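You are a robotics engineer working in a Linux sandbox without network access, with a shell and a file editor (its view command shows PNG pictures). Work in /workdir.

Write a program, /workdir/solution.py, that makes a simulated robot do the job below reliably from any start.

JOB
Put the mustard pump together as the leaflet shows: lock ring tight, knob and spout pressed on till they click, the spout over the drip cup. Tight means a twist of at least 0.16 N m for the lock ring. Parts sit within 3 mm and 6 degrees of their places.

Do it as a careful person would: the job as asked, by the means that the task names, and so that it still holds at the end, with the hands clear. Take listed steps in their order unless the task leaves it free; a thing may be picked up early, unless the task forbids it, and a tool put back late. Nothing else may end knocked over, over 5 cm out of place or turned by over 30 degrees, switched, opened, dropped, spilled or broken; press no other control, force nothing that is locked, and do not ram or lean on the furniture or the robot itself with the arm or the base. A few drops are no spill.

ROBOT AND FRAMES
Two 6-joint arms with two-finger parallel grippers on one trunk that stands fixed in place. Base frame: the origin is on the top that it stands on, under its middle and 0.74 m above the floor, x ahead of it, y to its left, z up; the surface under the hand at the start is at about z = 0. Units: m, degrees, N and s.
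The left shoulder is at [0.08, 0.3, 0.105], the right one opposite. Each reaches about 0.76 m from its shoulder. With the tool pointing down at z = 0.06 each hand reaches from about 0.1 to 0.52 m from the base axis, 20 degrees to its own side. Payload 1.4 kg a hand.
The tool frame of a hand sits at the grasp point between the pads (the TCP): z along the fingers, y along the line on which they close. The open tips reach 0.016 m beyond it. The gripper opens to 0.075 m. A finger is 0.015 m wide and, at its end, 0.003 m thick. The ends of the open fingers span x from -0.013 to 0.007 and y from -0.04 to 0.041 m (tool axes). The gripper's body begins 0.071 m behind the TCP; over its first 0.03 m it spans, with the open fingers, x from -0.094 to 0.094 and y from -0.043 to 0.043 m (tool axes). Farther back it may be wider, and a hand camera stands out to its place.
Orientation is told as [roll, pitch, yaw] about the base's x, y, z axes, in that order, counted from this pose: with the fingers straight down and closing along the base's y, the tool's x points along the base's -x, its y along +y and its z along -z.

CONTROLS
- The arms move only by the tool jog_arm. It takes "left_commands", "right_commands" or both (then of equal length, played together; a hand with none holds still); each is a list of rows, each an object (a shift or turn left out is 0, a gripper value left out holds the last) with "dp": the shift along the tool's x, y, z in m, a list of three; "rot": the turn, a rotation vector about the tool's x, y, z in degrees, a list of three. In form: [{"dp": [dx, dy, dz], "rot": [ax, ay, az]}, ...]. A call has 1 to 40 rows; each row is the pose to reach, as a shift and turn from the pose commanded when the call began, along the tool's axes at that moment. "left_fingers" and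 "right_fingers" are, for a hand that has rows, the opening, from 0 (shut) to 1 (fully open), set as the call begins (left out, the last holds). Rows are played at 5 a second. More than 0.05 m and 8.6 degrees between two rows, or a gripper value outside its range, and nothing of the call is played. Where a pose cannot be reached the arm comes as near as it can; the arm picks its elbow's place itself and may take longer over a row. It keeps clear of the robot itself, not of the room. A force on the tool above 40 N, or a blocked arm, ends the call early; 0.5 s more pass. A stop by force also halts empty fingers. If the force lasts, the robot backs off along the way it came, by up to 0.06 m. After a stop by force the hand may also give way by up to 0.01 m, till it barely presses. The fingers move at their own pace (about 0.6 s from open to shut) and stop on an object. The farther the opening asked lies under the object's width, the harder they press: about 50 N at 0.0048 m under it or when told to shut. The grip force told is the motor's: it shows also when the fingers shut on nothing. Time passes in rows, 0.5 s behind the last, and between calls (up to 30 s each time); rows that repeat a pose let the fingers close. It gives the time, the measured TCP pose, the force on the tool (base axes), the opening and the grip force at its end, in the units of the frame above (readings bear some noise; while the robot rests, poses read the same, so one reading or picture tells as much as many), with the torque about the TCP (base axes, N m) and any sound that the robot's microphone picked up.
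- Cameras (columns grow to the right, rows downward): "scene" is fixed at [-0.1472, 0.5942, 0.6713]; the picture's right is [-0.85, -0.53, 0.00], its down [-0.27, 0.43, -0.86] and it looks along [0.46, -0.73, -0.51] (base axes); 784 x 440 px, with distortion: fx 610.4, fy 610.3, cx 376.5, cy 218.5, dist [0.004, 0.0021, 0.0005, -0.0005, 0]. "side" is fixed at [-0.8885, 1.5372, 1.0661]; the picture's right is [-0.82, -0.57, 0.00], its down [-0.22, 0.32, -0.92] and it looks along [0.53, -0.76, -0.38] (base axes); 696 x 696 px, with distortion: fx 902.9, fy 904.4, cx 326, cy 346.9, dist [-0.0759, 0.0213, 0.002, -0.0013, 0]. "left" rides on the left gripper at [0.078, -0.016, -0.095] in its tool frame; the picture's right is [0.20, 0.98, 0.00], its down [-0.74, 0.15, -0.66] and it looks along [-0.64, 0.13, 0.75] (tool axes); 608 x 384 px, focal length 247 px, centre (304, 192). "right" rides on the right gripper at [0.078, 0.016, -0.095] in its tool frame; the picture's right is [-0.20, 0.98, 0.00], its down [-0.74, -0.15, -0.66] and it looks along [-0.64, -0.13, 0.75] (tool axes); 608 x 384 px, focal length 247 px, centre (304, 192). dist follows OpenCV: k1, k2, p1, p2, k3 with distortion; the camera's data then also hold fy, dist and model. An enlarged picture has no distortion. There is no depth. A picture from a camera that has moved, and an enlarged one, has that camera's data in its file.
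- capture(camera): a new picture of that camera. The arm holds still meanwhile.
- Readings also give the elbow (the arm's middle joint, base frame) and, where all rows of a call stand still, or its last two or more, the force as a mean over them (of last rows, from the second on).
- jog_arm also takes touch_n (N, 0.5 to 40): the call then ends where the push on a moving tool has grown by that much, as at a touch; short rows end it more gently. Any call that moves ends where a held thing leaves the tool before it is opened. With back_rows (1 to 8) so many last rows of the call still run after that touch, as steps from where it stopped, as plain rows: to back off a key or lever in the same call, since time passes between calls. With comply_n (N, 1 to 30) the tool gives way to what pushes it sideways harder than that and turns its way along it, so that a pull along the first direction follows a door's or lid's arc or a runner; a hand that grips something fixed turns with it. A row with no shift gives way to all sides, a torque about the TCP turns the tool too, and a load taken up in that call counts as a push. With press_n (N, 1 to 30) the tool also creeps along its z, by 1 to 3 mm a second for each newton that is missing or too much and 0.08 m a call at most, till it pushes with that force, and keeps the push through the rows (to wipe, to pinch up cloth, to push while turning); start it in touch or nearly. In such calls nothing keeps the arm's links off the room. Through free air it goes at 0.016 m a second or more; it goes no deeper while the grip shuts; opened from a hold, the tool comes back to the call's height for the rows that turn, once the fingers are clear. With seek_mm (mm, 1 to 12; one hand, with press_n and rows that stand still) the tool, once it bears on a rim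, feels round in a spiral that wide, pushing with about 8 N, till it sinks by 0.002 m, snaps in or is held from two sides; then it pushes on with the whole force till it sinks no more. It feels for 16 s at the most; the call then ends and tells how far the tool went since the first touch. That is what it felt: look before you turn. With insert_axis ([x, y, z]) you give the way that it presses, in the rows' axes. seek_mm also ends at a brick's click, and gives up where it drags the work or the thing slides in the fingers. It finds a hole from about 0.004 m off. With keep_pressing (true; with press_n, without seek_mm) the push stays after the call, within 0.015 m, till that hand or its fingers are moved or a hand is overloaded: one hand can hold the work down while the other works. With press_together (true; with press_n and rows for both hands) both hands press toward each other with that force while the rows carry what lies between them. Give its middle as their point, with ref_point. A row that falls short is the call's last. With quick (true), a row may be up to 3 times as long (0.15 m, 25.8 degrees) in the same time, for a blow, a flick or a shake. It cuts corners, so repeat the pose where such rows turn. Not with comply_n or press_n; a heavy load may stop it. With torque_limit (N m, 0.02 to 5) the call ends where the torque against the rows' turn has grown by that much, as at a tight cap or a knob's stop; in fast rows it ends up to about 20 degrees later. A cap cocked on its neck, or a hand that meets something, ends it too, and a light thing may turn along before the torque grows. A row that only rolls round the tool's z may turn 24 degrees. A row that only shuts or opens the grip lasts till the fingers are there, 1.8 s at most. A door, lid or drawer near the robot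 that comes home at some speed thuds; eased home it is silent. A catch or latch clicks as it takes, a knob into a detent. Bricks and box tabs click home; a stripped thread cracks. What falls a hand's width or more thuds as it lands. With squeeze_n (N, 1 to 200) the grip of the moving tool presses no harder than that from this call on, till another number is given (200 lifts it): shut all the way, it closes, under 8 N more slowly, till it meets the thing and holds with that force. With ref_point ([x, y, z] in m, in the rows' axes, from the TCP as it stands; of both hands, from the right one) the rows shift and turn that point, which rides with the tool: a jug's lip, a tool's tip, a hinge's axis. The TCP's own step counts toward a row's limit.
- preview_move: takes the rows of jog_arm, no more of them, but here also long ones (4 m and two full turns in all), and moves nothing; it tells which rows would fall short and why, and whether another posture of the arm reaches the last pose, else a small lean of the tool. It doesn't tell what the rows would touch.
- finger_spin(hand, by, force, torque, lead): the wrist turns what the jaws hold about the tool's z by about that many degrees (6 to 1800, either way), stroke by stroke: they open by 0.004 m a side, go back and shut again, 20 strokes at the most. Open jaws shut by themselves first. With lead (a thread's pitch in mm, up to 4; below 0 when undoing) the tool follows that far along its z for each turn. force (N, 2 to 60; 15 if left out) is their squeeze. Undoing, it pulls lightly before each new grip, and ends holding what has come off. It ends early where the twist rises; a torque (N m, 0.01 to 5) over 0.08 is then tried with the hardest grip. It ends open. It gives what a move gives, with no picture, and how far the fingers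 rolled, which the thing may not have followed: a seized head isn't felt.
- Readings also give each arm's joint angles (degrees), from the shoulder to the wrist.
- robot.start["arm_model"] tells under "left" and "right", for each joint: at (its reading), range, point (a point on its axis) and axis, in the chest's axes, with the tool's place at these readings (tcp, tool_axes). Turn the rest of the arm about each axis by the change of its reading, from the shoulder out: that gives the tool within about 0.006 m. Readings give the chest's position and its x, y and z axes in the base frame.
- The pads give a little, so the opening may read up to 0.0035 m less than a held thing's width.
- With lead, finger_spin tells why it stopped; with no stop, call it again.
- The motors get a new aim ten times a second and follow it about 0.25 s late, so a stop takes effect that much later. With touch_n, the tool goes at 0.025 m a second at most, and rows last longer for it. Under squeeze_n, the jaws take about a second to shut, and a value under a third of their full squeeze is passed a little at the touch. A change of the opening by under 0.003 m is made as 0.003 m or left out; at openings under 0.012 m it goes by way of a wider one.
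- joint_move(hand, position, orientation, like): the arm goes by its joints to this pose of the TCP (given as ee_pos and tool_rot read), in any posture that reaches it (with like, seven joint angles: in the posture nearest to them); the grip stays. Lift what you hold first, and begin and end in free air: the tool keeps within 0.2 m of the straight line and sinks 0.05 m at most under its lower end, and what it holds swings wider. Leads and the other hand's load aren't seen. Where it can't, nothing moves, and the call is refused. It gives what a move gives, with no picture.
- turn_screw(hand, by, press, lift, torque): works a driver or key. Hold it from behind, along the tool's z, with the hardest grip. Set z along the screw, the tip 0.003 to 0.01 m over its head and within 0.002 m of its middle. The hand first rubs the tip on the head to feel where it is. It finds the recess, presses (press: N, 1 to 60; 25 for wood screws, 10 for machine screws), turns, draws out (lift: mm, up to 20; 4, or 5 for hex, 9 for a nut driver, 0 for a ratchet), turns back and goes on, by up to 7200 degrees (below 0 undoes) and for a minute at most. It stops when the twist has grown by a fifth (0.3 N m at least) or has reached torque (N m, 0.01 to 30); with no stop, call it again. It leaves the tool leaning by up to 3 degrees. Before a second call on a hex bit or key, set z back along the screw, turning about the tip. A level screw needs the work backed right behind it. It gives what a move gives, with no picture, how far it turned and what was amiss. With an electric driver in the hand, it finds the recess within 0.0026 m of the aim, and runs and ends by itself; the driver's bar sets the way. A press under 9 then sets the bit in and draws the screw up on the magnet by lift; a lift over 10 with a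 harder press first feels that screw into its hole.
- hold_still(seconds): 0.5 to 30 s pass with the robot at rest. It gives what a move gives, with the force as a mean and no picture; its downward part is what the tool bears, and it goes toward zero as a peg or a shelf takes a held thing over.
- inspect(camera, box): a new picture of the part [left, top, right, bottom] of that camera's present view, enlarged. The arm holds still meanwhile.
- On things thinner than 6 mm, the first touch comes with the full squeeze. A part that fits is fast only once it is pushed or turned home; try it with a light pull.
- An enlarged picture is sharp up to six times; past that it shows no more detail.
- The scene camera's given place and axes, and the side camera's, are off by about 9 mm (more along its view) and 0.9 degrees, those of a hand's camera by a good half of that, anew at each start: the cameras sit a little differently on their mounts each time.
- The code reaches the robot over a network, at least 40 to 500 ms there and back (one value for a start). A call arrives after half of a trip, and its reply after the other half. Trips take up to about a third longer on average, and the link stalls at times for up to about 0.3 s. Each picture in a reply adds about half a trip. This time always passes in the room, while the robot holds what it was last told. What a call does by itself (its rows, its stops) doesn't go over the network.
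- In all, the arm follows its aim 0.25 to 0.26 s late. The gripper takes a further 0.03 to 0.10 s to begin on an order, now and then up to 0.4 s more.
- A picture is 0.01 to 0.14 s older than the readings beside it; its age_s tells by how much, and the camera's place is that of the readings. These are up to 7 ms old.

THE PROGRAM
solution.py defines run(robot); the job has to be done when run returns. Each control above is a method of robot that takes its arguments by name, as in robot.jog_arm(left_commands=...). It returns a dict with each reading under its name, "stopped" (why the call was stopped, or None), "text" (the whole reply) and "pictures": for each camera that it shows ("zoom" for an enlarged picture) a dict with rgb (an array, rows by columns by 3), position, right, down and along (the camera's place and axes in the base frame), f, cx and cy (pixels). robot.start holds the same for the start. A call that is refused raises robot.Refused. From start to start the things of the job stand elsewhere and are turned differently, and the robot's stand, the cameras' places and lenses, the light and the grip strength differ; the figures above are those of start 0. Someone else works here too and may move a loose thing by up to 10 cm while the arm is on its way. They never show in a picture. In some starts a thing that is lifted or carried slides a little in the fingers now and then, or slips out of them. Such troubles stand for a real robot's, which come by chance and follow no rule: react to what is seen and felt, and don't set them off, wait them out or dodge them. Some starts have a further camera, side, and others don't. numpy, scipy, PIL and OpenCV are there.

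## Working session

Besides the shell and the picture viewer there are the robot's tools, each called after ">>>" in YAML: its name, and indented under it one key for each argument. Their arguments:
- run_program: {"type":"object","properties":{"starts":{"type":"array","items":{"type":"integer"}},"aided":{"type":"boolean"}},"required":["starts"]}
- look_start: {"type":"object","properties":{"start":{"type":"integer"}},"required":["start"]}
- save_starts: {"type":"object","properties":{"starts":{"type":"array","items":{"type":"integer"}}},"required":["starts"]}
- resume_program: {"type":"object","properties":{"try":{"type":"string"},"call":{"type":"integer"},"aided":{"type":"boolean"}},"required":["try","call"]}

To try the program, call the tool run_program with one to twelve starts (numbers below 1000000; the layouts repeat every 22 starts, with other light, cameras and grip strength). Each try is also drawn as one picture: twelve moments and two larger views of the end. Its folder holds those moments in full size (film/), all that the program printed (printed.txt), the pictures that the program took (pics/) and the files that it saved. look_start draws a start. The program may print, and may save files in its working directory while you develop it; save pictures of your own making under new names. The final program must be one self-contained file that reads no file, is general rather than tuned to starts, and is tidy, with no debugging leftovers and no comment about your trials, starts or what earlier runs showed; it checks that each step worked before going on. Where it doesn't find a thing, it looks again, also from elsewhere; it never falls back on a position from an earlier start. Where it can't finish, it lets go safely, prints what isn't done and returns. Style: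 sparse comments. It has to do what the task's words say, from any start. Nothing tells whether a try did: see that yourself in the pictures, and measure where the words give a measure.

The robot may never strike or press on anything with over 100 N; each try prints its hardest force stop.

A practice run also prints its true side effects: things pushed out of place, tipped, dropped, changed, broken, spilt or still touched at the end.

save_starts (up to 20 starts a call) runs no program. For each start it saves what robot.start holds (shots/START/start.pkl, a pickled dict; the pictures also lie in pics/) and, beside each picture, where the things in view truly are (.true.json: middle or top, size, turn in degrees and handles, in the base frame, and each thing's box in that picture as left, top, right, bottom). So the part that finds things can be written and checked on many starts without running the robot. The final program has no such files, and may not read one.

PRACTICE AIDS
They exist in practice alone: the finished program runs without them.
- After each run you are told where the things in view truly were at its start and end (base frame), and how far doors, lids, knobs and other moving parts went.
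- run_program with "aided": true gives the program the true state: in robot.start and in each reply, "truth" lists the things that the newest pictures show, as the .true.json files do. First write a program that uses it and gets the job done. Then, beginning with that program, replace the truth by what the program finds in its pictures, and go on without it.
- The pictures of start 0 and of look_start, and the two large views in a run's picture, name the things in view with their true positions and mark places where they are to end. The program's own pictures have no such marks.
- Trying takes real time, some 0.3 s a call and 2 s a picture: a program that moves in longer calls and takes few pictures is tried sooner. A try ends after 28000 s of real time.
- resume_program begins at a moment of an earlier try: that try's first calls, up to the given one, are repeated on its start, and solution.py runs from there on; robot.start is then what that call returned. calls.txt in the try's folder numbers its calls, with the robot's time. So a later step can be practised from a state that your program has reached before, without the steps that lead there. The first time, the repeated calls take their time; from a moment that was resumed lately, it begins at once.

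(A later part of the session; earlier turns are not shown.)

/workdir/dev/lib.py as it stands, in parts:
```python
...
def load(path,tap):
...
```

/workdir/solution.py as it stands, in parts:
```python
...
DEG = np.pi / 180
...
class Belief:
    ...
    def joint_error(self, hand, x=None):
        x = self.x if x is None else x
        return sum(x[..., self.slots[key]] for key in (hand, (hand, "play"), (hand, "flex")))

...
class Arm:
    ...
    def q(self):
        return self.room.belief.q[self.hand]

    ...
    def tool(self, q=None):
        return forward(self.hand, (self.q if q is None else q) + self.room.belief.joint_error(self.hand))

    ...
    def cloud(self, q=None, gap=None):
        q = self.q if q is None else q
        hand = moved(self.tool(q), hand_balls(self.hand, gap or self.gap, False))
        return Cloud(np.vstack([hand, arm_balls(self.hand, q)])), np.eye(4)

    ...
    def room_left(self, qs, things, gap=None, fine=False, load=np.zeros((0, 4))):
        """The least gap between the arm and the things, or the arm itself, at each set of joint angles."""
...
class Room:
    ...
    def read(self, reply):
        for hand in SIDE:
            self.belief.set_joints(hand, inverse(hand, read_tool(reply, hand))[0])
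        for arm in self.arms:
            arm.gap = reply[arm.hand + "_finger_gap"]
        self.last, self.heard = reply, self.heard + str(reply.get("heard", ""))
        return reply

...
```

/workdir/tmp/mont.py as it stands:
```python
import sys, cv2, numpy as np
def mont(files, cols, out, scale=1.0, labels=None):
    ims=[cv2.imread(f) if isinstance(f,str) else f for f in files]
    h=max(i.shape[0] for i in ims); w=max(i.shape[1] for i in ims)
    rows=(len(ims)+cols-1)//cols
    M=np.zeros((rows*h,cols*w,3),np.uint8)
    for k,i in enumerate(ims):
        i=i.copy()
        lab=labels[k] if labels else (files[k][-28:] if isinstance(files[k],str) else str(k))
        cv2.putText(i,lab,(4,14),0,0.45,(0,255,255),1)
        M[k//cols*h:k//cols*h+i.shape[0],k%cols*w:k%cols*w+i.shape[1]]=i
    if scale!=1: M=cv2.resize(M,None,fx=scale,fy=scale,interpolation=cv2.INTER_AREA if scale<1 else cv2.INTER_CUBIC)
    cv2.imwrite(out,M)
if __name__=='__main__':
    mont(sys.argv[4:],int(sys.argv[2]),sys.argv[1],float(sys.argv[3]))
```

```bash
cd /workdir; sed -n 40,200p dev/lib.py; cat src/h_room.py
```

```text
                if 'sound' in key or 'hear' in key: s.log('SOUND',key,r[key])
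            return r
        return call
def instrument(tap,save=False):
    global fit_pose
    orig=Room.observe
    def observe(self,pic,name,*a,**k):
        T0=self.pose(name); fit=orig(self,pic,name,*a,**k); nm=getattr(name,'name',name); c=self.shape(name).centre
        d=(apply(fit.T,c[None])-apply(T0,c[None]))[0]*1e3
        if fit.count: tap.obs.append('%s:%s %.2f%s/%d %.1f'%(pic.camera[0],nm[-5:],fit.score,'' if fit.good else '!',fit.count,length(d)))
        if save and fit.count and (nm not in('well','board') or save>1): cv2.imwrite('o%03d_%s_%s.jpg'%(tap.n,pic.camera[0],nm.replace(' ','')),draw(pic,[(self.shape(name),self.pose(name))],self.screens(name,*k.get('without',())))[::(1 if pic.camera=='scene' else -1),::(1 if pic.camera=='scene' else -1)])
        return fit
    Room.observe=observe
def slim(p): return dict(on_board=getattr(p,'on_board',None),data=p.data,T=p.T,camera=p.camera,blockers=[('c',np.c_[s.c,s.r],B) if isinstance(s,Cloud) else ('s',[FINGERS[1],FINGERS[-1],PALM].index(s),B) for s,B in p.blockers],grey=p.grey)
def fat(d):
    p=Picture(d['data'],d['T'],[(Cloud(b[1]) if b[0]=='c' else (FINGERS[1],FINGERS[-1],PALM)[b[1]],b[2]) for b in d['blockers'] if isinstance(b,tuple)]); p.camera=d['camera']; p.grey=d['grey']; p.on_board=d.get('on_board'); return p
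import copyreg
def _part(n): return next(p for p in PARTS if p.name==n)
class _P(pickle.Pickler):
    def persistent_id(s,o):
        if isinstance(o,Part): return ('p',o.name)
        if isinstance(o,Hold): return next(('h',p.name,p.holds.index(o)) for p in PARTS if o in p.holds)
        if isinstance(o,Tap): return ('t',)
        if isinstance(o,Cloud): return ('c',np.c_[o.c,o.r])
        if isinstance(o,Heap): return ('heap',np.array(o.tree.data))
        if o is LEAFLET or o is LEAFLET_ANYWHERE: return ('l',o is LEAFLET)
        if isinstance(o,Picture): return ('pic',slim(o) if hasattr(o,'camera') else dict(data=o.data,T=o.T,camera=None,blockers=[],grey=o.grey))
        if isinstance(o,(Job,Room,Arm,Belief,Planner)) : return None
def save(job,name):
    objs=dict(job=job.__dict__.copy(),room=job.room.__dict__.copy(),belief=job.room.belief.__dict__,arms=[a.__dict__.copy() for a in job.room.arms])
    for k in ('room','plan','finder'): objs['job'].pop(k,None)
    for k in ('belief','arms','robot'): objs['room'].pop(k)
    objs['room']['last']={k:v for k,v in job.room.last.items() if k!='pictures'}
    for a in objs['arms']: a.pop('room')
    objs['n']=job.room.robot.n; objs['truth']=job.room.robot.truth
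    _P(open(name+'.pkl','wb')).dump(objs); job.room.robot.log('SAVED',name)
def load(path,tap):
    class U(pickle.Unpickler):
        def persistent_load(s,i): return _part(i[1]) if i[0]=='p' else _part(i[1]).holds[i[2]] if i[0]=='h' else fat(i[1]) if i[0]=='pic' else Cloud(i[1]) if i[0]=='c' else Heap(i[1]) if i[0]=='heap' else (LEAFLET_ANYWHERE,LEAFLET)[i[1]] if i[0]=='l' else tap
    o=U(open(path,'rb')).load(); job=Job.__new__(Job); room=Room.__new__(Room); b=Belief(); b.__dict__.update(o['belief'])
    for h in SIDE:
        if (h,'flex') not in b.slots: b.renew((h,'flex'),np.diag(JOINT_FLEX**2))
    room.heard=''; room.wary=False; room.leaflet=(LEAFLET_ANYWHERE,LEAFLET_AT); room.cloths=[]; room.__dict__.update(o['room'],belief=b,robot=tap,arms=[])
    for a in o['arms']: arm=Arm.__new__(Arm); arm.__dict__.update(dict(adrift=True,bend=np.zeros(6),offset=np.zeros(6),lead=np.zeros(6),friction=FRICTION),**a); arm.room=room; room.arms.append(arm)
    job.snapped=[]; job.__dict__.update(o['job'],room=room,plan=Planner(room))
    if 'Finder' in globals(): job.finder=Finder(room)
    if tap is not None: tap.n=o['n']; tap.truth=o['truth']; room.last=tap.start if 'right_ee_pos' in tap.start else room.last
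    return job
def wrapm(cls,name,before=None,after=None):
    orig=getattr(cls,name)
    def f(self,*a,**k):
        if before: before(self,*a,**k)
        r=orig(self,*a,**k)
        if after: after(self,r,*a,**k)
        return r
    setattr(cls,name,f)
def trace(tap):
    L=tap.log
    wrapm(Arm,'settle',after=lambda s,r,T,*a,**k: L(' settle',s.hand[0],(s.tool()-T)[:3,3]*1e3,'off',(s.offset/DEG).round(1),*(('dq',((s.q-s.aim)/DEG).round(1),'q',(s.q/DEG).round(),tap.last.get(s.hand+'_ft_force')) if r>0.004 else ())))
    wrapm(Arm,'glide',after=lambda s,r,T,*a,**k: sys._getframe(2).f_code.co_name!='settle' and L(' glide',s.hand[0],'z %.1f'%(T[2,3]*1e3),(s.tool()-T)[:3,3]*1e3,'F',tap.last.get(s.hand+'_ft_force'),'T',tap.last.get(s.hand+'_torque')))
    wrapm(Arm,'travel',after=lambda s,r,q,*a,**k: L(' travel',s.hand[0],np.round(q/DEG).astype(int),(s.tool()-s.tool(q))[:3,3]*1e3))
    wrapm(Arm,'grip',after=lambda s,r,*a,**k: L(' grip',s.hand[0],'%.1f'%(s.gap*1e3),tap.last.get(s.hand+'_gripper_force')))
    wrapm(Room,'hang',before=lambda s,p,par,T,*a,**k: sys._getframe(2).f_code.co_name=='catch_slip' and L(' SLIP',(T-s.pose(p))[:3,3]*1e3,(lambda v:'%.2f/%d %.2f/%d ev %.0f'%(v['same'].score,v['same'].count,v['slid'].score,v['slid'].count,v['move']@v['slid'].info@v['move']))(sys._getframe(2).f_locals)))
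    wrapm(Job,'lower',before=lambda s,a,p,t,e: L(' lower aside %.1f h %.1f end %.1f'%(s.aside(p)*1e3,s.height(p)*1e3,e*1e3)),after=lambda s,r,a,p,t,e: L(' lowered',r,'aside %.1f h %.1f'%(s.aside(p)*1e3,s.height(p)*1e3)))
    def gt(s,p):
        t=tap.truth.get(TN[p.name]); w=tap.truth.get('mustard well')
        return t and w and 'truth %s yaw %s tilt %s well %s %s'%(t['centre'],t['yaw'],t['tilt'],w['centre'][:2],w['yaw'])
    wrapm(Job,'fit',before=lambda s,p: L('=====',p.name),after=lambda s,r,p: (L('DONE',p.name,fmt(inv(s.room.pose('well'))@s.room.pose(p)),gt(s,p)),save(s,'s_'+p.name.replace(' ',''))))
    wrapm(Job,'recover',before=lambda s,p,e: L('TROUBLE',type(e).__name__,e,gt(s,p)))
    wrapm(Job,'grasp',before=lambda s,a,p,h,G: L('GRASP',p.name,a.hand,p.holds.index(h),'tilt %.0f'%(np.arccos(-(s.room.pose(p)@G)[2,2])/DEG),fmt(s.room.pose(p))))
    wrapm(Job,'pick',after=lambda s,r,p: save(s,'s_held%d'%tap.n))
    wrapm(Belief,'widen',before=lambda s,a,b,f: tap.obs.append('WIDEN'))
    wrapm(Job,'peer_in',after=lambda s,r,a,p: L('PEER',p.name,r))
    wrapm(Job,'sits',after=lambda s,r,p: s.over_pump(p) and L('SITS',r,'aside %.1f h %.1f'%(s.aside(p)*1e3,s.height(p)*1e3)))
    wrapm(Planner,'onward',after=lambda s,r,a,p,h,G,leeway=0: leeway and L('ONWARD',r[1],'%.1f'%r[0]))
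    wrapm(Finder,'look_closer',after=lambda s,r,p,spot: L('CLOSER',p.name,r))
    wrapm(Finder,'search',after=lambda s,r,parts,*a: L('FOUND',[(p.name[-4:],(s.room.pose(p)[:3]@np.r_[p.shape.centre,1]*1e3).round().astype(int).tolist(),round(lean(s.room.pose(p))/DEG)) for p in parts if p in s.room.belief]))
def from_truth(job,tap,p):
    room=job.room; t=tap.truth[TN[p.name]]; off=room.pose('board')[:3,3]-np.r_[tap.truth['blue drying board']['centre'][:2],0]
    T=shift(np.array(t['centre'])+off)@turn(EZ,(t['yaw']+90)*DEG)@shift(-p.shape.centre); room.hang(p,'board',T,(2,2,.4),(.3,.3,2)); tap.log('TRUTH',p.name,t)

def devrun(robot,resume=None,parts=None,pics=True):
    tap=Tap(robot); instrument(tap,pics); trace(tap); job=load(resume,tap) if resume else Job(tap)
    try:
        if not resume: job.take_stock(); save(job,'s_found')
        for part in parts or PARTS:
            if part not in job.seated: job.fit(part)
    except (Failed,robot.Refused) as e: print('Gave up:',e); tap.log('GAVE UP',e)
    job.withdraw(); tap.log('END',[p.name for p in PARTS if p not in job.seated],'mem',__import__('resource').getrusage(0).ru_maxrss>>10); print('left',[p.name for p in PARTS if p not in job.seated])


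# ---------------------------------------------------------------- the room

def grid(xs, ys, z):
    return np.array([(x, y, z) for x in xs for y in ys], float)


WORKTOP = grid(np.linspace(-0.27, 0.18, 12), np.linspace(-0.42, 0.42, 22), 0.03)
LANDMARKS = np.vstack([grid((-0.15, 0.15), np.linspace(-0.3, 0.3, 7), 0.02), grid((-0.07, 0, 0.07), (-0.06, 0, 0.06), 0.15),
                       grid((-0.15, -0.07, 0.08), (-0.07, 0.07), 0.03)])


def correlation(marks, values):
    """Of each row of marks with the values."""
    share = marks.mean(1)
    return marks @ (values - values.mean()) / len(values) / np.sqrt(share * (1 - share) * values.var() + 1e-5)


def doubt_of(part, T, mm, deg, axes=np.eye(4), pivot=None):
    """A covariance for a part at T, less the turns that leave a round part as it is."""
    cov, A = spread(mm, deg, inv(axes) @ T, part.shape.centre if pivot is None else pivot), np.eye(6)
    for k in () if part in (LID, SPRING, SPOUT) else (3, 4, 5) if part is BALL else (5,):
        A[:, k] = np.r_[np.cross(np.eye(3)[k - 3], part.shape.centre), 0, 0, 0]
    return A @ cov @ A.T + 1e-10 * np.eye(6)


class Room:
    """The robot, what it knows of its surroundings, and its ways of looking."""

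    def __init__(self, robot):
        self.robot, self.belief, self.rng = robot, Belief(), np.random.default_rng(1)
        self.arms, self.mounts, self.lenses, self.greys = [], {}, {}, {}
        self.heard, self.wary, self.leaflet, self.cloths = "", True, (LEAFLET_ANYWHERE, LEAFLET_AT), []
        self.read(robot.start)
        self.arms = [Arm(self, hand) for hand in SIDE]
        for arm in self.arms:
            pic = self.lenses[arm.camera] = Picture(robot.start["pictures"][arm.hand])
            self.mounts[arm.camera] = inv(read_tool(robot.start, arm.hand)) @ pic.T
            self.belief.put(arm.camera, arm.hand, pic.T, spread((3.5, 3.5, 5.5), 0.35))
        pic = self.lenses["scene"] = Picture(robot.start["pictures"]["scene"])
        self.belief.put("scene", None, pic.T, spread((6, 6, 12), 0.6))
        self.belief.put("board", None, shift([0.35, -0.05, 0]), spread((50, 150, 0.3), (0.03, 0.03, 1.5)))
        self.belief.put("well", "board", shift([0.35, -0.05, 0.012]), spread((6, 6, 0.1), (0.03, 0.03, 3.5)))

    def read(self, reply):
        for hand in SIDE:
            self.belief.set_joints(hand, inverse(hand, read_tool(reply, hand))[0])
        for arm in self.arms:
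            arm.gap = reply[arm.hand + "_finger_gap"]
        self.last, self.heard = reply, self.heard + str(reply.get("heard", ""))
        return reply

    def clicked(self):
        return "snap" in self.heard or "click" in self.heard

    def pose(self, name):
        return self.belief.pose(name)

    def shape(self, name):
        return {"board": BOARD, "well": WELL}.get(name) or name.shape

    def hang(self, part, parent, T, mm, deg, axes=np.eye(4)):
        """Sets where a part is and on what, with the doubt along the given axes."""
        self.belief.put(part, parent, T, doubt_of(part, T, mm, deg, axes))

    def forget(self, part):
        self.belief.frames.pop(part, None)

    def loosen(self, part, mm, deg, axes=np.eye(4)):
        self.belief.renew(part, doubt_of(part, self.pose(part), mm, deg, axes), 1.0)

    def loosen_well(self, mm=2.0, deg=1.5):
        self.belief.renew("well", spread((mm, mm, 0), (0, 0, deg)), 1.0)

    def solids(self, *without):
        """The board, the well and the parts whose places are known."""
        return [(self.shape(name), self.pose(name)) for name in ["board", "well"] + PARTS
                if name in self.belief and name not in without]

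    def things(self, *without):
        """Everything that an arm has to keep clear of."""
        B = self.pose("board")
        round_board = [(s, B @ T) for s, T in [self.leaflet] + self.cloths] + [(s, B) for s in [WALL] + OUTSKIRTS]
        return FIXTURES + round_board + self.solids(*without) + [(UNSEARCHED, np.eye(4))] * self.wary

    def screens(self, *without):
        """What may hide a thing from a camera."""
        return [(BOARD_HOLDERS if s is BOARD else s, T) for s, T in self.solids(*without)] + FIXTURES[1:]

    def picture(self, camera, points=None):
        """A new picture, enlarged round the points if there are any."""
        name, lens = camera.split()[0], self.lenses[camera]
        if points is None:
            data = self.robot.capture(camera=name)["pictures"][name]
        else:
            lens.T = self.pose(camera)
            u = lens.project(points)[0].clip(0, lens.size)
            half = np.minimum(np.maximum(np.ptp(u, axis=0) / lens.size, 1 / 6).max(), 1) * lens.size / 2
            middle = ((u.min(0) + u.max(0)) / 2).clip(half, lens.size - half)
            box = np.r_[middle - half, middle + half].round().astype(int).tolist()
            data = self.robot.inspect(camera=name, box=box)["pictures"]["zoom"]
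        pic = Picture(data)
        pic.camera = camera
        for arm in self.arms:
            if arm.camera == camera:
                self.belief.set_joints(name, inverse(name, pic.told @ inv(self.mounts[camera]))[0])
                pic.blockers = self.blockers(arm, arm.gap)
        pic.T, pic.grey = self.pose(camera), self.greys.get(camera, pic.grey)
        pic.on_board = inv(self.pose("board")) @ pic.T
        pic.blockers += [(s, inv(pic.T) @ T) for arm in self.arms if arm.camera != camera for s, T in arm.solids()]
        return pic

    def blockers(self, arm, gap):
        B = inv(arm.carried(arm.camera))
        return [(FINGERS[side], B @ shift([0, side * gap / 2, 0])) for side in (1, -1)] + [(PALM, B)]

    def observe(self, pic, name, least=0.45, searches=1, without=(), hint=None):
        """Fits a thing in a picture and, if it is really seen there, takes that in. Gives the fit.

        hint is a rough pose of the thing before the camera, from which to search."""
        pic.T = self.pose(pic.camera)
        cov, start = self.belief.doubt(pic.camera, name), None
        if hint is not None:
            start = pic.T @ hint, np.linalg.inv(np.linalg.inv(cov) + np.linalg.inv(spread(10, 2, pivot=inv(hint)[:3, 3] / 2)))
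        attempt = lambda cov, searches: fit_pose(self.shape(name), self.pose(name), [pic], cov, self.screens(name, *without),
                                                 start, searches, (0.3 + 0.5 * (name == "board")) * MM)
        fit = attempt(cov, searches)
        if fit.score < 0.55 and fit.count > 60 and hint is None:
            wider = attempt(9 * cov, 2)
            if wider.score > max(fit.score + 0.15, 0.6) and wider.count > 0.8 * fit.count:
                self.belief.widen(pic.camera, name, 2.5)
                fit = wider
        fit.good = fit.score > least and fit.count > 20
        if fit.good:
            self.belief.absorb(pic.camera, name, inv(pic.T) @ fit.T, 0.25 * ramp(fit.score, 0.25, 0.65) ** 2 * fit.info)
            pic.T = self.pose(pic.camera)
        return fit

    def sight_fingers(self, arm):
        """Finds how the camera sits on the hand, from the open fingers."""
        pic = self.picture(arm.camera, apply(arm.tool(), np.array([[0, 0.06, -0.03], [0, -0.06, -0.03], [0, 0, 0.04]])))
        pic.blockers = []
        fit = fit_pose(OPEN_FINGERS, arm.tool(), [pic], self.belief.doubt(arm.camera, arm.hand))
        if fit.score > 0.6:
            self.belief.absorb(arm.camera, arm.hand, inv(pic.T) @ fit.T, fit.info)
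        return fit.score > 0.6

    def spot_board(self, pic):
        """The board's rough pose before a camera: where it and the jar cover the picture's blue and yellow."""
        u = self.rng.uniform(0, 1, (2500, 2)) * pic.size
        u = u[pic.sees(pic.ground(u, 0.05))]
        F, rays = pic.colour(pic.rgb_at(u, 1)), pic.rays(u).astype(np.float32)
        blue, yellow = ramp(F[:, 2] - F[:, 1], 0, 0.55), likeness(F, "yellow")
        T0, root = inv(pic.T) @ self.pose("board"), np.linalg.cholesky(self.belief.doubt(pic.camera, "board"))
        best, tried, scores = np.zeros(6), np.zeros((0, 6)), np.zeros(0)
        scatter = 1.3 * np.eye(6)
        for count in (900, 400, 300, 300, 200, 200):
            z = best + self.rng.normal(size=(count, 6)) @ scatter.T
            B = inv(T0 @ twist(z @ root.T)).astype(np.float32)
            eye, d = B[:, :3, 3:], B[:, :3, :3] @ rays.T + 1e-9
            lo, hi = ((np.float32(corner)[:, None] * MM - eye) / d for corner in ((-65, -55, 24), (65, 55, 142)))
            jar = np.minimum(lo, hi).max(1) < np.maximum(lo, hi).min(1)
            X = np.abs(eye[:, :2] + d[:, :2] * (0.012 - eye[:, 2:]) / np.minimum(d[:, 2:], -1e-3))
            board = (X[:, 0] < 0.15) & (X[:, 1] < 0.3) & ~jar
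            score = correlation(board, blue) + 0.5 * correlation(jar, yellow) - 0.003 * (z * z).sum(1)
            tried, scores = np.vstack([tried, z]), np.r_[scores, score]
            top = tried[np.argsort(-scores)[:20]]
            best, scatter = top[:5].mean(0), 1.2 * np.linalg.cholesky(np.cov(top.T) + 1e-6 * np.eye(6))
        return T0 @ twist(root @ best)

    def balance(self, pic, board):
        """Sets a picture's grey from the board's colour."""
        X = apply(board, grid(np.linspace(-0.14, 0.14, 15), np.linspace(-0.29, 0.29, 30), 0.012))
        X = X[pic.sees(X, [(WELL, board @ shift([0, 0, 0.012]))])]
        if len(X) > 40:
            pic.grey = pic.grey + np.median(pic.colour(pic.rgb_at(pic.project(X)[0])), axis=0) - BOARD_COLOUR

    def register(self, pic):
        """Sets a picture right by the well and the board. Tells whether either was seen."""
        pic.T = self.pose(pic.camera)
        unsure = np.trace(self.belief.doubt("board", pic.camera)[3:, 3:]) > (1.2 * DEG) ** 2 or not self.greys
        board = self.spot_board(pic) if unsure else inv(pic.T) @ self.pose("board")
        self.balance(pic, pic.T @ board)
        seen = False
        for name in ("well", "board", "well"):
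            hint = board @ inv(self.pose("board")) @ self.pose(name) if unsure and not seen else None
            seen |= self.observe(pic, name, 0.5 if unsure else 0.42, 2, hint=hint).good
        if seen:
            self.balance(pic, self.pose("board"))
            self.greys[pic.camera] = pic.grey
        pic.on_board = inv(self.pose("board")) @ pic.T
        return seen

    def placed(self, pics):
        """Brings earlier pictures up to date with the board's place."""
        for pic in pics:
            pic.T = self.pose("board") @ pic.on_board
        return pics

    def fit_leaflet(self, pics):
        B = self.pose("board")
        fit = fit_pose(CARD, B @ LEAFLET_AT, self.placed(pics), spread((7, 30, 0.7), (0.05, 0.1, 1.5), LEAFLET_AT),
                       self.screens("board"), searches=3, slack=2 * MM)
        if fit.score > 0.6:
            self.leaflet = LEAFLET, inv(B) @ fit.T

    def high_views(self, arm, cells, count=250):
        """Random postures well above the table: joint angles, and how well each shows each cell."""
        q = self.rng.uniform(np.array([-70, -40, 45, 35, 45, -112]) * DEG, np.array([80, 45, 125, 84, 135, 112]) * DEG,
                             (40 * count, 6))
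        C = arm.tool(q) @ arm.carried(arm.camera)
        Y = apply(inv(C), cells[:: len(cells) // 20 + 1])
        ahead = ((np.abs(Y[..., 0]) < Y[..., 2]) & (np.abs(Y[..., 1] / Y[..., 2] + 0.35) < 0.4)).mean(1)
        low = moved(arm.tool(q), hand_balls(arm.hand, OPENING, False))
        height = (low[..., 2] - low[..., 3]).min(1)
        keep = np.flatnonzero((ahead > 0.3) & (height > 0.19) & (height < 0.32))[:2 * count]
        keep = keep[arm.room_left(q[keep], self.things() + [arm.other.cloud()], OPENING) > 0.035][:count]
        lens, worth = self.lenses[arm.camera], []
        lens.blockers = self.blockers(arm, OPENING)
        for lens.T in C[keep]:
            ray = lens.T[:3, 3] - cells
            worth.append(lens.sees(cells, self.solids("board")) * (unit(ray)[:, 2] * 0.35 / length(ray).clip(0.3)) ** 2)
        return q[keep], C[keep, :3, 3], np.array(worth)

    def survey(self, arm, cells, count, pics):
        """Takes pictures from above that add the most to what the pictures so far show of the cells."""
        q, eyes, worth = self.high_views(arm, cells)
        if not len(q):
            return
        rays = unit(eyes[:, None] - cells)
        for _ in range(count):
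            known = np.zeros(worth.shape)
            for pic in pics:
                alike = ramp((rays * unit(pic.T[:3, 3] - cells)).sum(-1), 0.5, 1)
                known += pic.sees(cells, self.solids("board")) * (0.3 + alike)
            gain = (worth * np.exp(-known)).sum(1)
            k = (gain * (1 - 0.05 * np.abs(q - arm.q).max(1))).argmax()
            worth[np.abs(q - q[k]).max(1) < 20 * DEG] = 0
            try:
                arm.travel(q[k], OPENING)
            except NoWay:
                continue
            pic = self.picture(arm.camera)
            if self.register(pic):
                pics.append(pic)
            else:
                self.belief.renew(arm.hand, np.diag(JOINT_OFFSETS ** 2) / 4, 1.0)

    def post(self, arm, points, avoid=(), beside=(), without=(), height=(10, 60), distance=(0.2, 0.33), n=5000):
        """Brings an arm to where its camera sees the points well, and across the views from beside."""
        middle, draw, things = points.mean(0), self.rng.uniform, self.things() + [arm.other.cloud(), *avoid]
        free = lambda q: q[arm.room_left(q, things, OPENING) > 0.028]
        q = free(arm.q[None])
        for farther, aslant in ((1, 0), (1.5, 0), (1.3, 15 * DEG)):
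            if len(q) < 150:
                azimuth, roll = draw(0, 2 * np.pi, (2, n))
                rays = turn(EZ, azimuth) @ turn(EY, np.pi / 2 + draw(*height, n) * DEG) @ turn(EZ, roll)
                C = (shift(middle) @ rays @ shift(-np.outer(draw(*distance, n) * farther, EZ))
                     @ turn(EY, draw(-2, 2, n) * aslant) @ turn(EX, draw(-1, 1, n) * aslant - 15 * DEG))
                more, margin = arm.solve(C @ inv(arm.carried(arm.camera)))
                q = np.vstack([q, free(more[margin > 5 * DEG][:600])])[:150]
        lens, screens, worth = self.lenses[arm.camera], self.screens(*without) + arm.other.solids() + list(avoid), []
        lens.blockers = self.blockers(arm, OPENING)
        for lens.T in arm.tool(q) @ arm.carried(arm.camera):
            ray = lens.T[:3, 3] - middle
            across = [length(np.cross(unit(ray[:2]).tolist() + [0], unit((eye - middle) * [1, 1, 0]))) for eye in beside]
            worth.append(lens.sees(points, screens).mean() * (0.5 + 0.5 * min(across, default=1)) - 0.5 * length(ray))
        for k in np.argsort(0.06 * np.abs(q - arm.q).max(1) - worth - 0.06 * (q == arm.q).all(1))[:3]:
            try:
                return arm.travel(q[k], OPENING)
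            except NoWay:
                pass

    def around(self, name, T=None, margin=0.012):
        """The corners of a box round a thing."""
        shape = self.shape(name)
        lo, hi = shape.lo - margin, shape.hi + margin
        corners = np.vstack([grid((lo[0], hi[0]), (lo[1], hi[1]), z) for z in (lo[2], hi[2])])
        return apply(self.pose(name) if T is None else T, corners)

    def calibrate(self):
        """Raises the arms, finds the board and takes the first pictures of it."""
        for arm in self.arms:
            up = arm.solve(raised(arm.tool(), 0.07))[0].clip(LIMITS[0], LIMITS[1] - 3 * DEG)
            arm.follow(arm.rows([up, np.r_[up[0], RAISED[1:]], np.r_[REST[0], RAISED[1:]], REST]), fingers=OPENING)
        scene = self.overview()
        pics = [scene] if self.register(scene) else []
        for arm in self.arms:
            self.sight_fingers(arm)
            self.survey(arm, apply(self.pose("board"), LANDMARKS), 1, pics)
            self.survey(arm, apply(self.pose("board"), WORKTOP), 4, pics)
            self.sight_fingers(arm)
            arm.park()
        self.fit_leaflet(pics)
        return pics

    def look_round(self, cells, pics, arms):
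        """Adds pictures of the cells from the arms that are near them."""
        for arm in arms:
            if (SIDE[arm.hand] * cells[:, 1]).max() > -0.1:
                self.survey(arm, cells, 3, self.placed(pics))
            arm.park()
        scene = self.overview()
        return pics + [scene] if self.register(scene) else pics

    def overview(self):
        return self.picture("scene", apply(self.pose("scene"), np.array([[-1, -1, 0.1], [1, 1, 0.1]])))
```

```bash
cd /workdir; cat runs/069_start302/solution.py | tail -20; cat > tmp/c302.py <<'E'
exec(open('/workdir/dev/lib.py').read())
job=load('runs/068_start302/s_held213.pkl',None); room=job.room; L,R=room.arms
st=pickle.load(open('runs/069_start302/st.pkl','rb')); print(type(st), list(st.keys())[:30] if isinstance(st,dict) else len(st))
print('q0',L.q/DEG,R.q/DEG,'gaps',L.gap,R.gap, 'err', room.belief.joint_error('left')/DEG, room.belief.joint_error('right')/DEG)
q0=R.q.copy()
print('start clearance',R.room_left(q0[None],[L.cloud()],load=R.load()))
goal=np.array([25,6,64,75,89,-7])*DEG
qs=np.linspace(q0,goal,21); print(R.room_left(qs,[L.cloud()],load=R.load())*1e3)
ql=np.array([26.6,34.4,75.1,1.4,10.4,81.1])*DEG; qr=np.array([32.3,10.3,72.7,78.0,74.6,-7.1])*DEG
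print('stop vs old left',R.room_left(qr[None],[L.cloud()],load=R.load())*1e3,'vs new left',R.room_left(qr[None],[L.cloud(ql)],load=R.load())*1e3)
print(L.tool()[:3,3],L.tool(ql)[:3,3])
E
python3 tmp/c302.py
```

```text
exec(open('/workdir/dev/lib.py').read())
def run(robot):
    import PIL.Image
    print(robot.start['text'][:1800])
    for c in ('scene','side','left','right'):
        try: PIL.Image.fromarray(robot.capture(camera=c)['pictures'][c]['rgb']).save('v_%s.png'%c)
        except Exception as e: print(c,e)
    pickle.dump({k:v for k,v in robot.start.items() if k!='pictures'},open('st.pkl','wb'))
<class 'dict'> ['stopped', 'text', 'clock', 'left_ee_pos', 'left_tool_rot', 'left_ft_force', 'left_torque', 'left_finger_gap', 'left_gripper_force', 'left_joint angles', 'left_elbow', 'right_ee_pos', 'right_tool_rot', 'right_ft_force', 'right_torque', 'right_finger_gap', 'right_gripper_force', 'right_joint angles', 'right_elbow', "right joints allow a turn about the tool's z of", 'chest position', 'chest axes', 'stops so far', 'stopped in row 26 (right hand)', 'arm_model']
q0 [23.47 40.21 80.26  8.75  5.25 73.84] [ 47.34   9.75  99.02  37.96 110.75  29.5 ] gaps 0.0747 0.0203 err [ 2.13 -0.29  0.71 -0.4   0.62 -1.5 ] [-2.3   0.25  1.28  4.47 -0.01  3.47]
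start clearance [-0.01]
[ -7.08  -9.75 -11.56  -8.4  -12.39 -13.65  -7.26  -0.2   -0.72   0.81   2.32   7.54  15.05  23.81  31.2   38.68  40.    40.    40.    40.    40.  ]
stop vs old left [40.] vs new left [-13.5]
[ 0.4  -0.05  0.19] [ 0.39 -0.08  0.27]
```

```bash
cd /workdir; cat tmp/ed.py; cat src/j_plan.py; grep -n "park()" src/*.py
```

```text
def sub(f,a,b,n=1):
    f=f if '/' in f else __import__('glob').glob('/workdir/src/%s*'%f)[0]
    s=open(f).read(); assert s.count(a)==n,(f,a,s.count(a)); open(f,'w').write(s.replace(a,b))
def cut(f,a,b,new):
    f=f if '/' in f else __import__('glob').glob('/workdir/src/%s*'%f)[0]
    s=open(f).read(); i=s.index(a); j=s.index(b,i+1) if b else len(s); open(f,'w').write(s[:i]+new+s[j:])


# ---------------------------------------------------------------- choosing grips

SPINS = turn(EZ, np.arange(0, 360, 10) * DEG)
TILTS = turn(EY, np.arange(-180, 180, 7.5) * DEG)
DETOUR, TOUCH = 2.5, 1.5 * MM
SPOTS = np.vstack([grid(np.linspace(-0.11, 0.11, 7), np.linspace(-0.26, 0.26, 15), 0.012),
                   grid((-0.19, -0.23), np.linspace(-0.24, 0.24, 13), 0)])


@cache
def grips(part, hold):
    """The tool's poses in the part's frame, by kind and spin, and what each costs."""
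    kinds = np.vstack([TILTS @ DOWN @ shift(-pad) for pad in hold.pads])
    G = hold.frame @ SPINS @ kinds[:, None]
    tried, itself = (G[:, :1] if part.round else G).reshape(-1, 4, 4), [(part.shape, np.eye(4))]
    free = clearance(itself, moved(tried, hand_balls("left", hold.width + 4 * MM)), 0.001) > 0
    for back in (0.015, 0.03, APPROACH):
        free[free] = clearance(itself, moved(drawn_back(tried[free], back), hand_balls("left", hold.open)), 0.003) > 0.002
    price = hold.price + 0.4 * (np.arange(len(kinds)) // len(TILTS))
    cost = np.where(free.reshape(len(kinds), -1), price[:, None], np.inf) * np.ones(len(SPINS))
    useful = np.isfinite(cost).any(1)
    return G[useful].reshape(-1, 4, 4), cost[useful].ravel()


def strain(arm, ways, leeway=0.0):
    """Joint angles for rows of tool poses, and how awkward each row is: infinite if it is out of reach."""
    q, margin = arm.solve(ways)
    first, margin = q[..., 0, :], margin.min(-1)
    cost = (2 * ramp(margin, 12 * DEG, 3 * DEG) + 0.8 * np.abs(first[..., 4] - np.pi / 2) + 0.3 * np.abs(first[..., 5])
            + ramp(first[..., 0], 25 * DEG, 75 * DEG))
    return q, np.where(margin > (0 if leeway else 4 * DEG), cost, np.inf)


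def effort(arm, ways, gap, things, least, leeway=0.0):
    """The cost of each row of tool poses: infinite unless all can be taken. Only the first may be tight.

    It costs more where the jar hides the place from the hand's camera, or is close to the back of the hand."""
    (q, cost), least = strain(arm, ways, leeway), least - leeway
    ok, room = np.flatnonzero(np.isfinite(cost)), np.full(len(ways), np.inf)
    for k in range(ways.shape[1]):
        for some in np.array_split(ok, len(ok) // 400 + 1) if len(ok) else ():
            room[some] = np.minimum(room[some], arm.room_left(q[some, k], things, gap, fine=True) - (k > 0) * 0.0015)
        ok = ok[room[ok] > least]
    near = inv(arm.room.pose("well")) @ ways[ok]
    for k in range(3):
        cost[ok] += WELL.hides(near[:, 0, :3, 3], (near[:, k] @ arm.carried(arm.camera))[:, :3, 3])
    back = finger_balls(gap)[np.tile(FINGER_POINTS[:, 2] < -0.04, 2)]
    if len(ok):
        cost[ok] += 2 * ramp(clearance([(WELL, np.eye(4))], moved(near[:, 0], back), 0.012), 0.012, 0)
    return np.where(room > least, cost + 1.5 * ramp(room, 0.007, 0), np.inf)


def cheapest(options):
    return min(options, key=lambda option: option[0], default=(np.inf,))


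class Planner:
    """Chooses grips. leeway is how much tighter than usual a grip may be."""

    def __init__(self, room):
        self.room, self.leeway, self.known, self.tried, self.failures = room, 0.0, {}, [], Counter()

    def goal(self, part):
        """Where a part belongs, going by the thing that takes it."""
        seat = self.room.pose("well") @ part.seat
        if part.base == "well":
            return seat
        mouth = part.seat[None, :3, 3] + part.entry * EZ
        offset = apply(self.room.pose(part.base) @ inv(part.base.seat), mouth) - apply(self.room.pose("well"), mouth)
        return shift(offset[0]) @ seat

    def some_best(self, cost, count):
        """The cheapest entry and a few other cheap ones."""
        noise = self.room.rng.normal(size=(count, len(cost))) * np.linspace(0, 0.8, count)[:, None]
        return [k for k in np.unique((cost + noise).argmin(1)) if np.isfinite(cost[k])] if len(cost) else []

    def picking(self, arm, part, hold, tools, leeway=0.0):
        """The cost of taking or leaving a part at each tool pose. The fingertips may touch what it lies on, but shun cloth."""
        things = [(s, raised(T, -TOUCH * (s is TABLE or s is BOARD))) for s, T in self.room.things(part)]
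        ways = np.stack([tools, drawn_back(tools, APPROACH / 2), drawn_back(tools, APPROACH), raised(tools, 0.035)], 1)
        tips = moved(inv(self.room.pose("board")) @ tools, finger_balls(hold.open)[np.tile(FINGER_POINTS[:, 2] > 0, 2)])
        cloth = 4 * ramp(clearance(self.room.cloths, tips, 0.02), 0.02, 0)
        return effort(arm, ways, hold.open, things, -0.0005, self.leeway + leeway) + cloth

    def placing(self, arm, part, hold, G, leeway=0.0):
        """The cost of setting the part in with each grip, and the height at which to let go."""
        tools, things = self.goal(part) @ G, self.room.things(part)
        cost, drops = np.full(len(G), np.inf), np.zeros(len(G))
        for drop in part.drops if hold.final else ():
            k = np.flatnonzero(np.isinf(cost))
            low = raised(tools[k], drop)
            ways = np.stack([low, drawn_back(low, APPROACH / 2), drawn_back(low, APPROACH),
                             raised(tools[k], max(part.entry, drop) + 0.015)], 1)
            cost[k], drops[k] = effort(arm, ways, hold.loose, things, 0.001, leeway) + 30 * (drop - part.drops[0]), drop
            k = k[np.isfinite(cost[k])]
            cost[k[clearance(things, moved(raised(tools[k], drop), finger_balls(hold.width)), 0.002) < 0.001 - leeway]] = np.inf
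        if part in SNAPS:
            cost += 1.5 * ramp(softness(arm.hand, arm.solve(tools)[0]), 5 * MM, 12 * MM)
        return cost + 1.5 * np.arccos(-tools[:, 2, 2].clip(-1, 1)), drops

    def final_grips(self, arm, part, hold):
        """The cost of setting the part in with each of a hold's grips."""
        if (arm, hold) not in self.known:
            G, price = grips(part, hold)
            cost, ok = np.full(len(G), np.inf), np.isfinite(price)
            cost[ok] = self.placing(arm, part, hold, G[ok])[0]
            self.known[arm, hold] = np.repeat(cost.reshape(-1, len(SPINS)).min(1), len(SPINS)) if part.round else cost
        return self.known[arm, hold]

    def stroke(self, part):
        """The arm, the first grip and the angle of the longest clockwise turn round a seated part."""
        hold, options = part.holds[0], []
        G, price = grips(part, hold)
        tools = self.goal(part) @ G
        ways = np.stack([tools, raised(tools, part.drops[0]), drawn_back(tools, APPROACH / 2)], 1)
        for arm in self.room.arms:
            cost = (effort(arm, ways, hold.loose, self.room.things(part), 0.002) + price).reshape(-1, len(SPINS))
            for count in range(4, 18):
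                runs = np.mean([np.roll(cost, k, 1) for k in range(count + 1)], axis=0)
                options.append((2 * runs.min() - count, arm, G[runs.argmin()], count * 10 * DEG))
        if np.isinf(cheapest(options)[0]):
            raise Failed("no room to turn the " + part.name)
        return cheapest(options)[1:]

    def handover(self, arm, part, hold, G, n=2500):
        """The cost of passing a part to the other hand, the part's pose for that, and the other's hold and grip."""
        taker, rng, pairs, options = arm.other, self.room.rng, [], []
        giver = [solid for back in (0, 0.025, APPROACH) for solid in arm.solids(drawn_back(G, back), hold.loose)]
        for other in part.holds:
            H, price = grips(part, other)
            cost = price + self.final_grips(taker, part, other)
            for back in (0, 0.025, APPROACH):
                ok = np.flatnonzero(np.isfinite(cost))
                gap = clearance(giver, moved(drawn_back(H[ok], back), hand_balls(taker.hand, other.open)), 0.03)
                cost[ok] += np.where(gap > 0.007, ramp(gap, 0.03, 0.007) * (1 + (back == 0)), np.inf)
            pairs += [(cost[k], other, H[k]) for k in self.some_best(cost, n // 300)]
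        tools = (shift(rng.uniform((0.16, -0.16, 0.13), (0.42, 0.16, 0.36), (n, 3))) @ turn(EZ, rng.uniform(-np.pi, np.pi, n))
                 @ turn(EY, np.arccos(rng.uniform(-0.4, 1, n))) @ DOWN @ turn(EZ, rng.uniform(-np.pi, np.pi, n)))
        way = lambda T: np.stack([T, drawn_back(T, APPROACH)], 1)
        tools, things = tools[np.isfinite(strain(arm, way(tools))[1])], self.room.things(part)
        q, giving = strain(arm, way(tools))
        giving[arm.room_left(q[:, 0], things, load=moved(inv(G), part.balls)) < 0.025] = np.inf
        for cost, other, H in pairs:
            p, taking = strain(taker, way(tools @ inv(G) @ H))
            total = cost + 0.6 * (giving + taking) + 3 * tools[:, 2, 3]
            for k in np.argsort(total)[:8]:
                if (np.isfinite(total[k]) and taker.room_left(p[k], things, other.open).min() > 0.025
                        and taker.room_left(p[k, 1:], [arm.cloud(q[k, 0], hold.width)], other.open)[0] > 0.02):
                    options.append((total[k] - 1.5, tools[k] @ inv(G), other, H))
                    break
        return self.handover(arm, part, hold, G, 4 * n) if pairs and not options and n < 10000 else cheapest(options)

    def free_places(self, part, posture):
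        """Free poses of a part round the board, given its posture over the origin."""
        room = self.room
        wide = np.vstack([moved(posture, part.balls) + [x, y, 4 * MM, 0] for x in (-0.012, 0.012) for y in (-0.012, 0.012)])
        steady = (SPOTS[:, 2] == 0) | (np.abs(SPOTS[:, :2]) < np.array([0.15, 0.3]) - 0.7 * part.shape.radius).all(1)
        T = room.pose("board") @ shift(room.rng.choice(SPOTS[steady], 500)) @ turn(EZ, room.rng.uniform(0, 7, 500))
        return T[clearance(room.things(part), moved(T, wide), 0.003, hollow=False) > 0.002][:150] @ posture

    def resting_places(self, part):
        """Free poses in which to put a part down, and the cost of fitting it from each."""
        if part not in self.known:
            room, places, costs = self.room, [], []
            for tilt in part.rests:
                T = self.free_places(part, rest(part, tilt))
                best = np.full(len(T), np.inf)
                for arm in room.arms:
                    for hold in part.holds:
                        G, price = grips(part, hold)
                        price = price + self.final_grips(arm, part, hold)
                        G, price = G[np.isfinite(price)], price[np.isfinite(price)]
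                        hands = moved(rest(part, tilt) @ G, hand_balls(arm.hand, hold.open))
                        ok = clearance([(TABLE, np.eye(4))], hands) > -TOUCH
                        if ok.any() and len(T):
                            tools = T[:, None] @ G[ok]
                            k = np.argsort(price[ok] + strain(arm, tools[:, :, None])[1], axis=1)[:, :4]
                            cost = self.picking(arm, part, hold, tools[np.arange(len(T))[:, None], k].reshape(-1, 4, 4))
                            best = np.minimum(best, (cost.reshape(k.shape) + price[ok][k]).min(1))
                places.append(T)
                costs.append(best + (part.round and tilt != 0))
            self.known[part] = np.vstack(places), np.concatenate(costs)
        return self.known[part]

    def putting_down(self, arm, part, hold, G, at_worst=np.inf):
        """The cost of putting a part down and fitting it from there, and its pose there."""
        T, cost = self.resting_places(part)
        cost = np.minimum(cost, at_worst)
        ok = np.flatnonzero(np.isfinite(cost))
        cost[ok] += 0.6 * self.picking(arm, part, hold, T[ok] @ G)
        return cheapest(zip(cost, T))

    def onward(self, arm, part, hold, G, leeway=0.0):
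        """The cheapest way on with a part in a hand: its cost, the step's name and its arguments."""
        spins = SPINS if part.round else SPINS[:1]
        cost, drops = self.placing(arm, part, hold, spins @ G, leeway)
        options = [(cost.min() + 1.5 * self.failures["place"] ** 2, "place", spins[cost.argmin()], drops[cost.argmin()])]
        if options[0][0] > 7:
            for name, (cost, *how) in (("hand_over", self.handover(arm, part, hold, G) if part is not LID else (np.inf,)),
                                       ("put_down", self.putting_down(arm, part, hold, G))):
                options.append((cost + DETOUR + 1.5 * self.failures[name] ** 2, name, *how))
        return cheapest(options)

    def first_grip(self, part):
        """The cost of fitting a part, and the arm, hold and grip with which to pick it up."""
        options, picks, self.known, self.failures = [], [], {}, Counter()
        for arm in self.room.arms:
            for hold in part.holds:
                G, cost = grips(part, hold)
                tools, cost = self.room.pose(part) @ G, cost.copy()
                cost[tools[:, 2, 2] > 0.1] = np.inf
                for T in self.tried:
                    cost += 1.5 * ramp(np.abs(tools - T)[:, :3] @ [0.5, 0.5, 0.5, 30] @ np.ones(3), 1.2, 0)
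                ok = np.isfinite(cost)
                cost[ok] += self.picking(arm, part, hold, tools[ok])
                if np.isfinite(cost).any():
                    total = cost + self.final_grips(arm, part, hold)
                    options.append((total.min(), arm, hold, G[total.argmin()]))
                    picks += [(cost[k], arm, hold, G[k]) for k in self.some_best(cost, 5)]
        for cost, arm, hold, G in sorted(picks, key=lambda pick: pick[0])[:10]:
            if cost + DETOUR + 3 < cheapest(options)[0]:
                options.append((cost + self.onward(arm, part, hold, G)[0], arm, hold, G))
        return cheapest(options)
src/g_motion.py:201:            self.other.park()
src/h_room.py:294:            arm.park()
src/h_room.py:303:            arm.park()
src/i_find.py:212:                    arm.park()
src/k_job.py:252:        arm.other.park()
src/k_job.py:348:                arm.other.park()
src/k_job.py:392:                arm.park()
```

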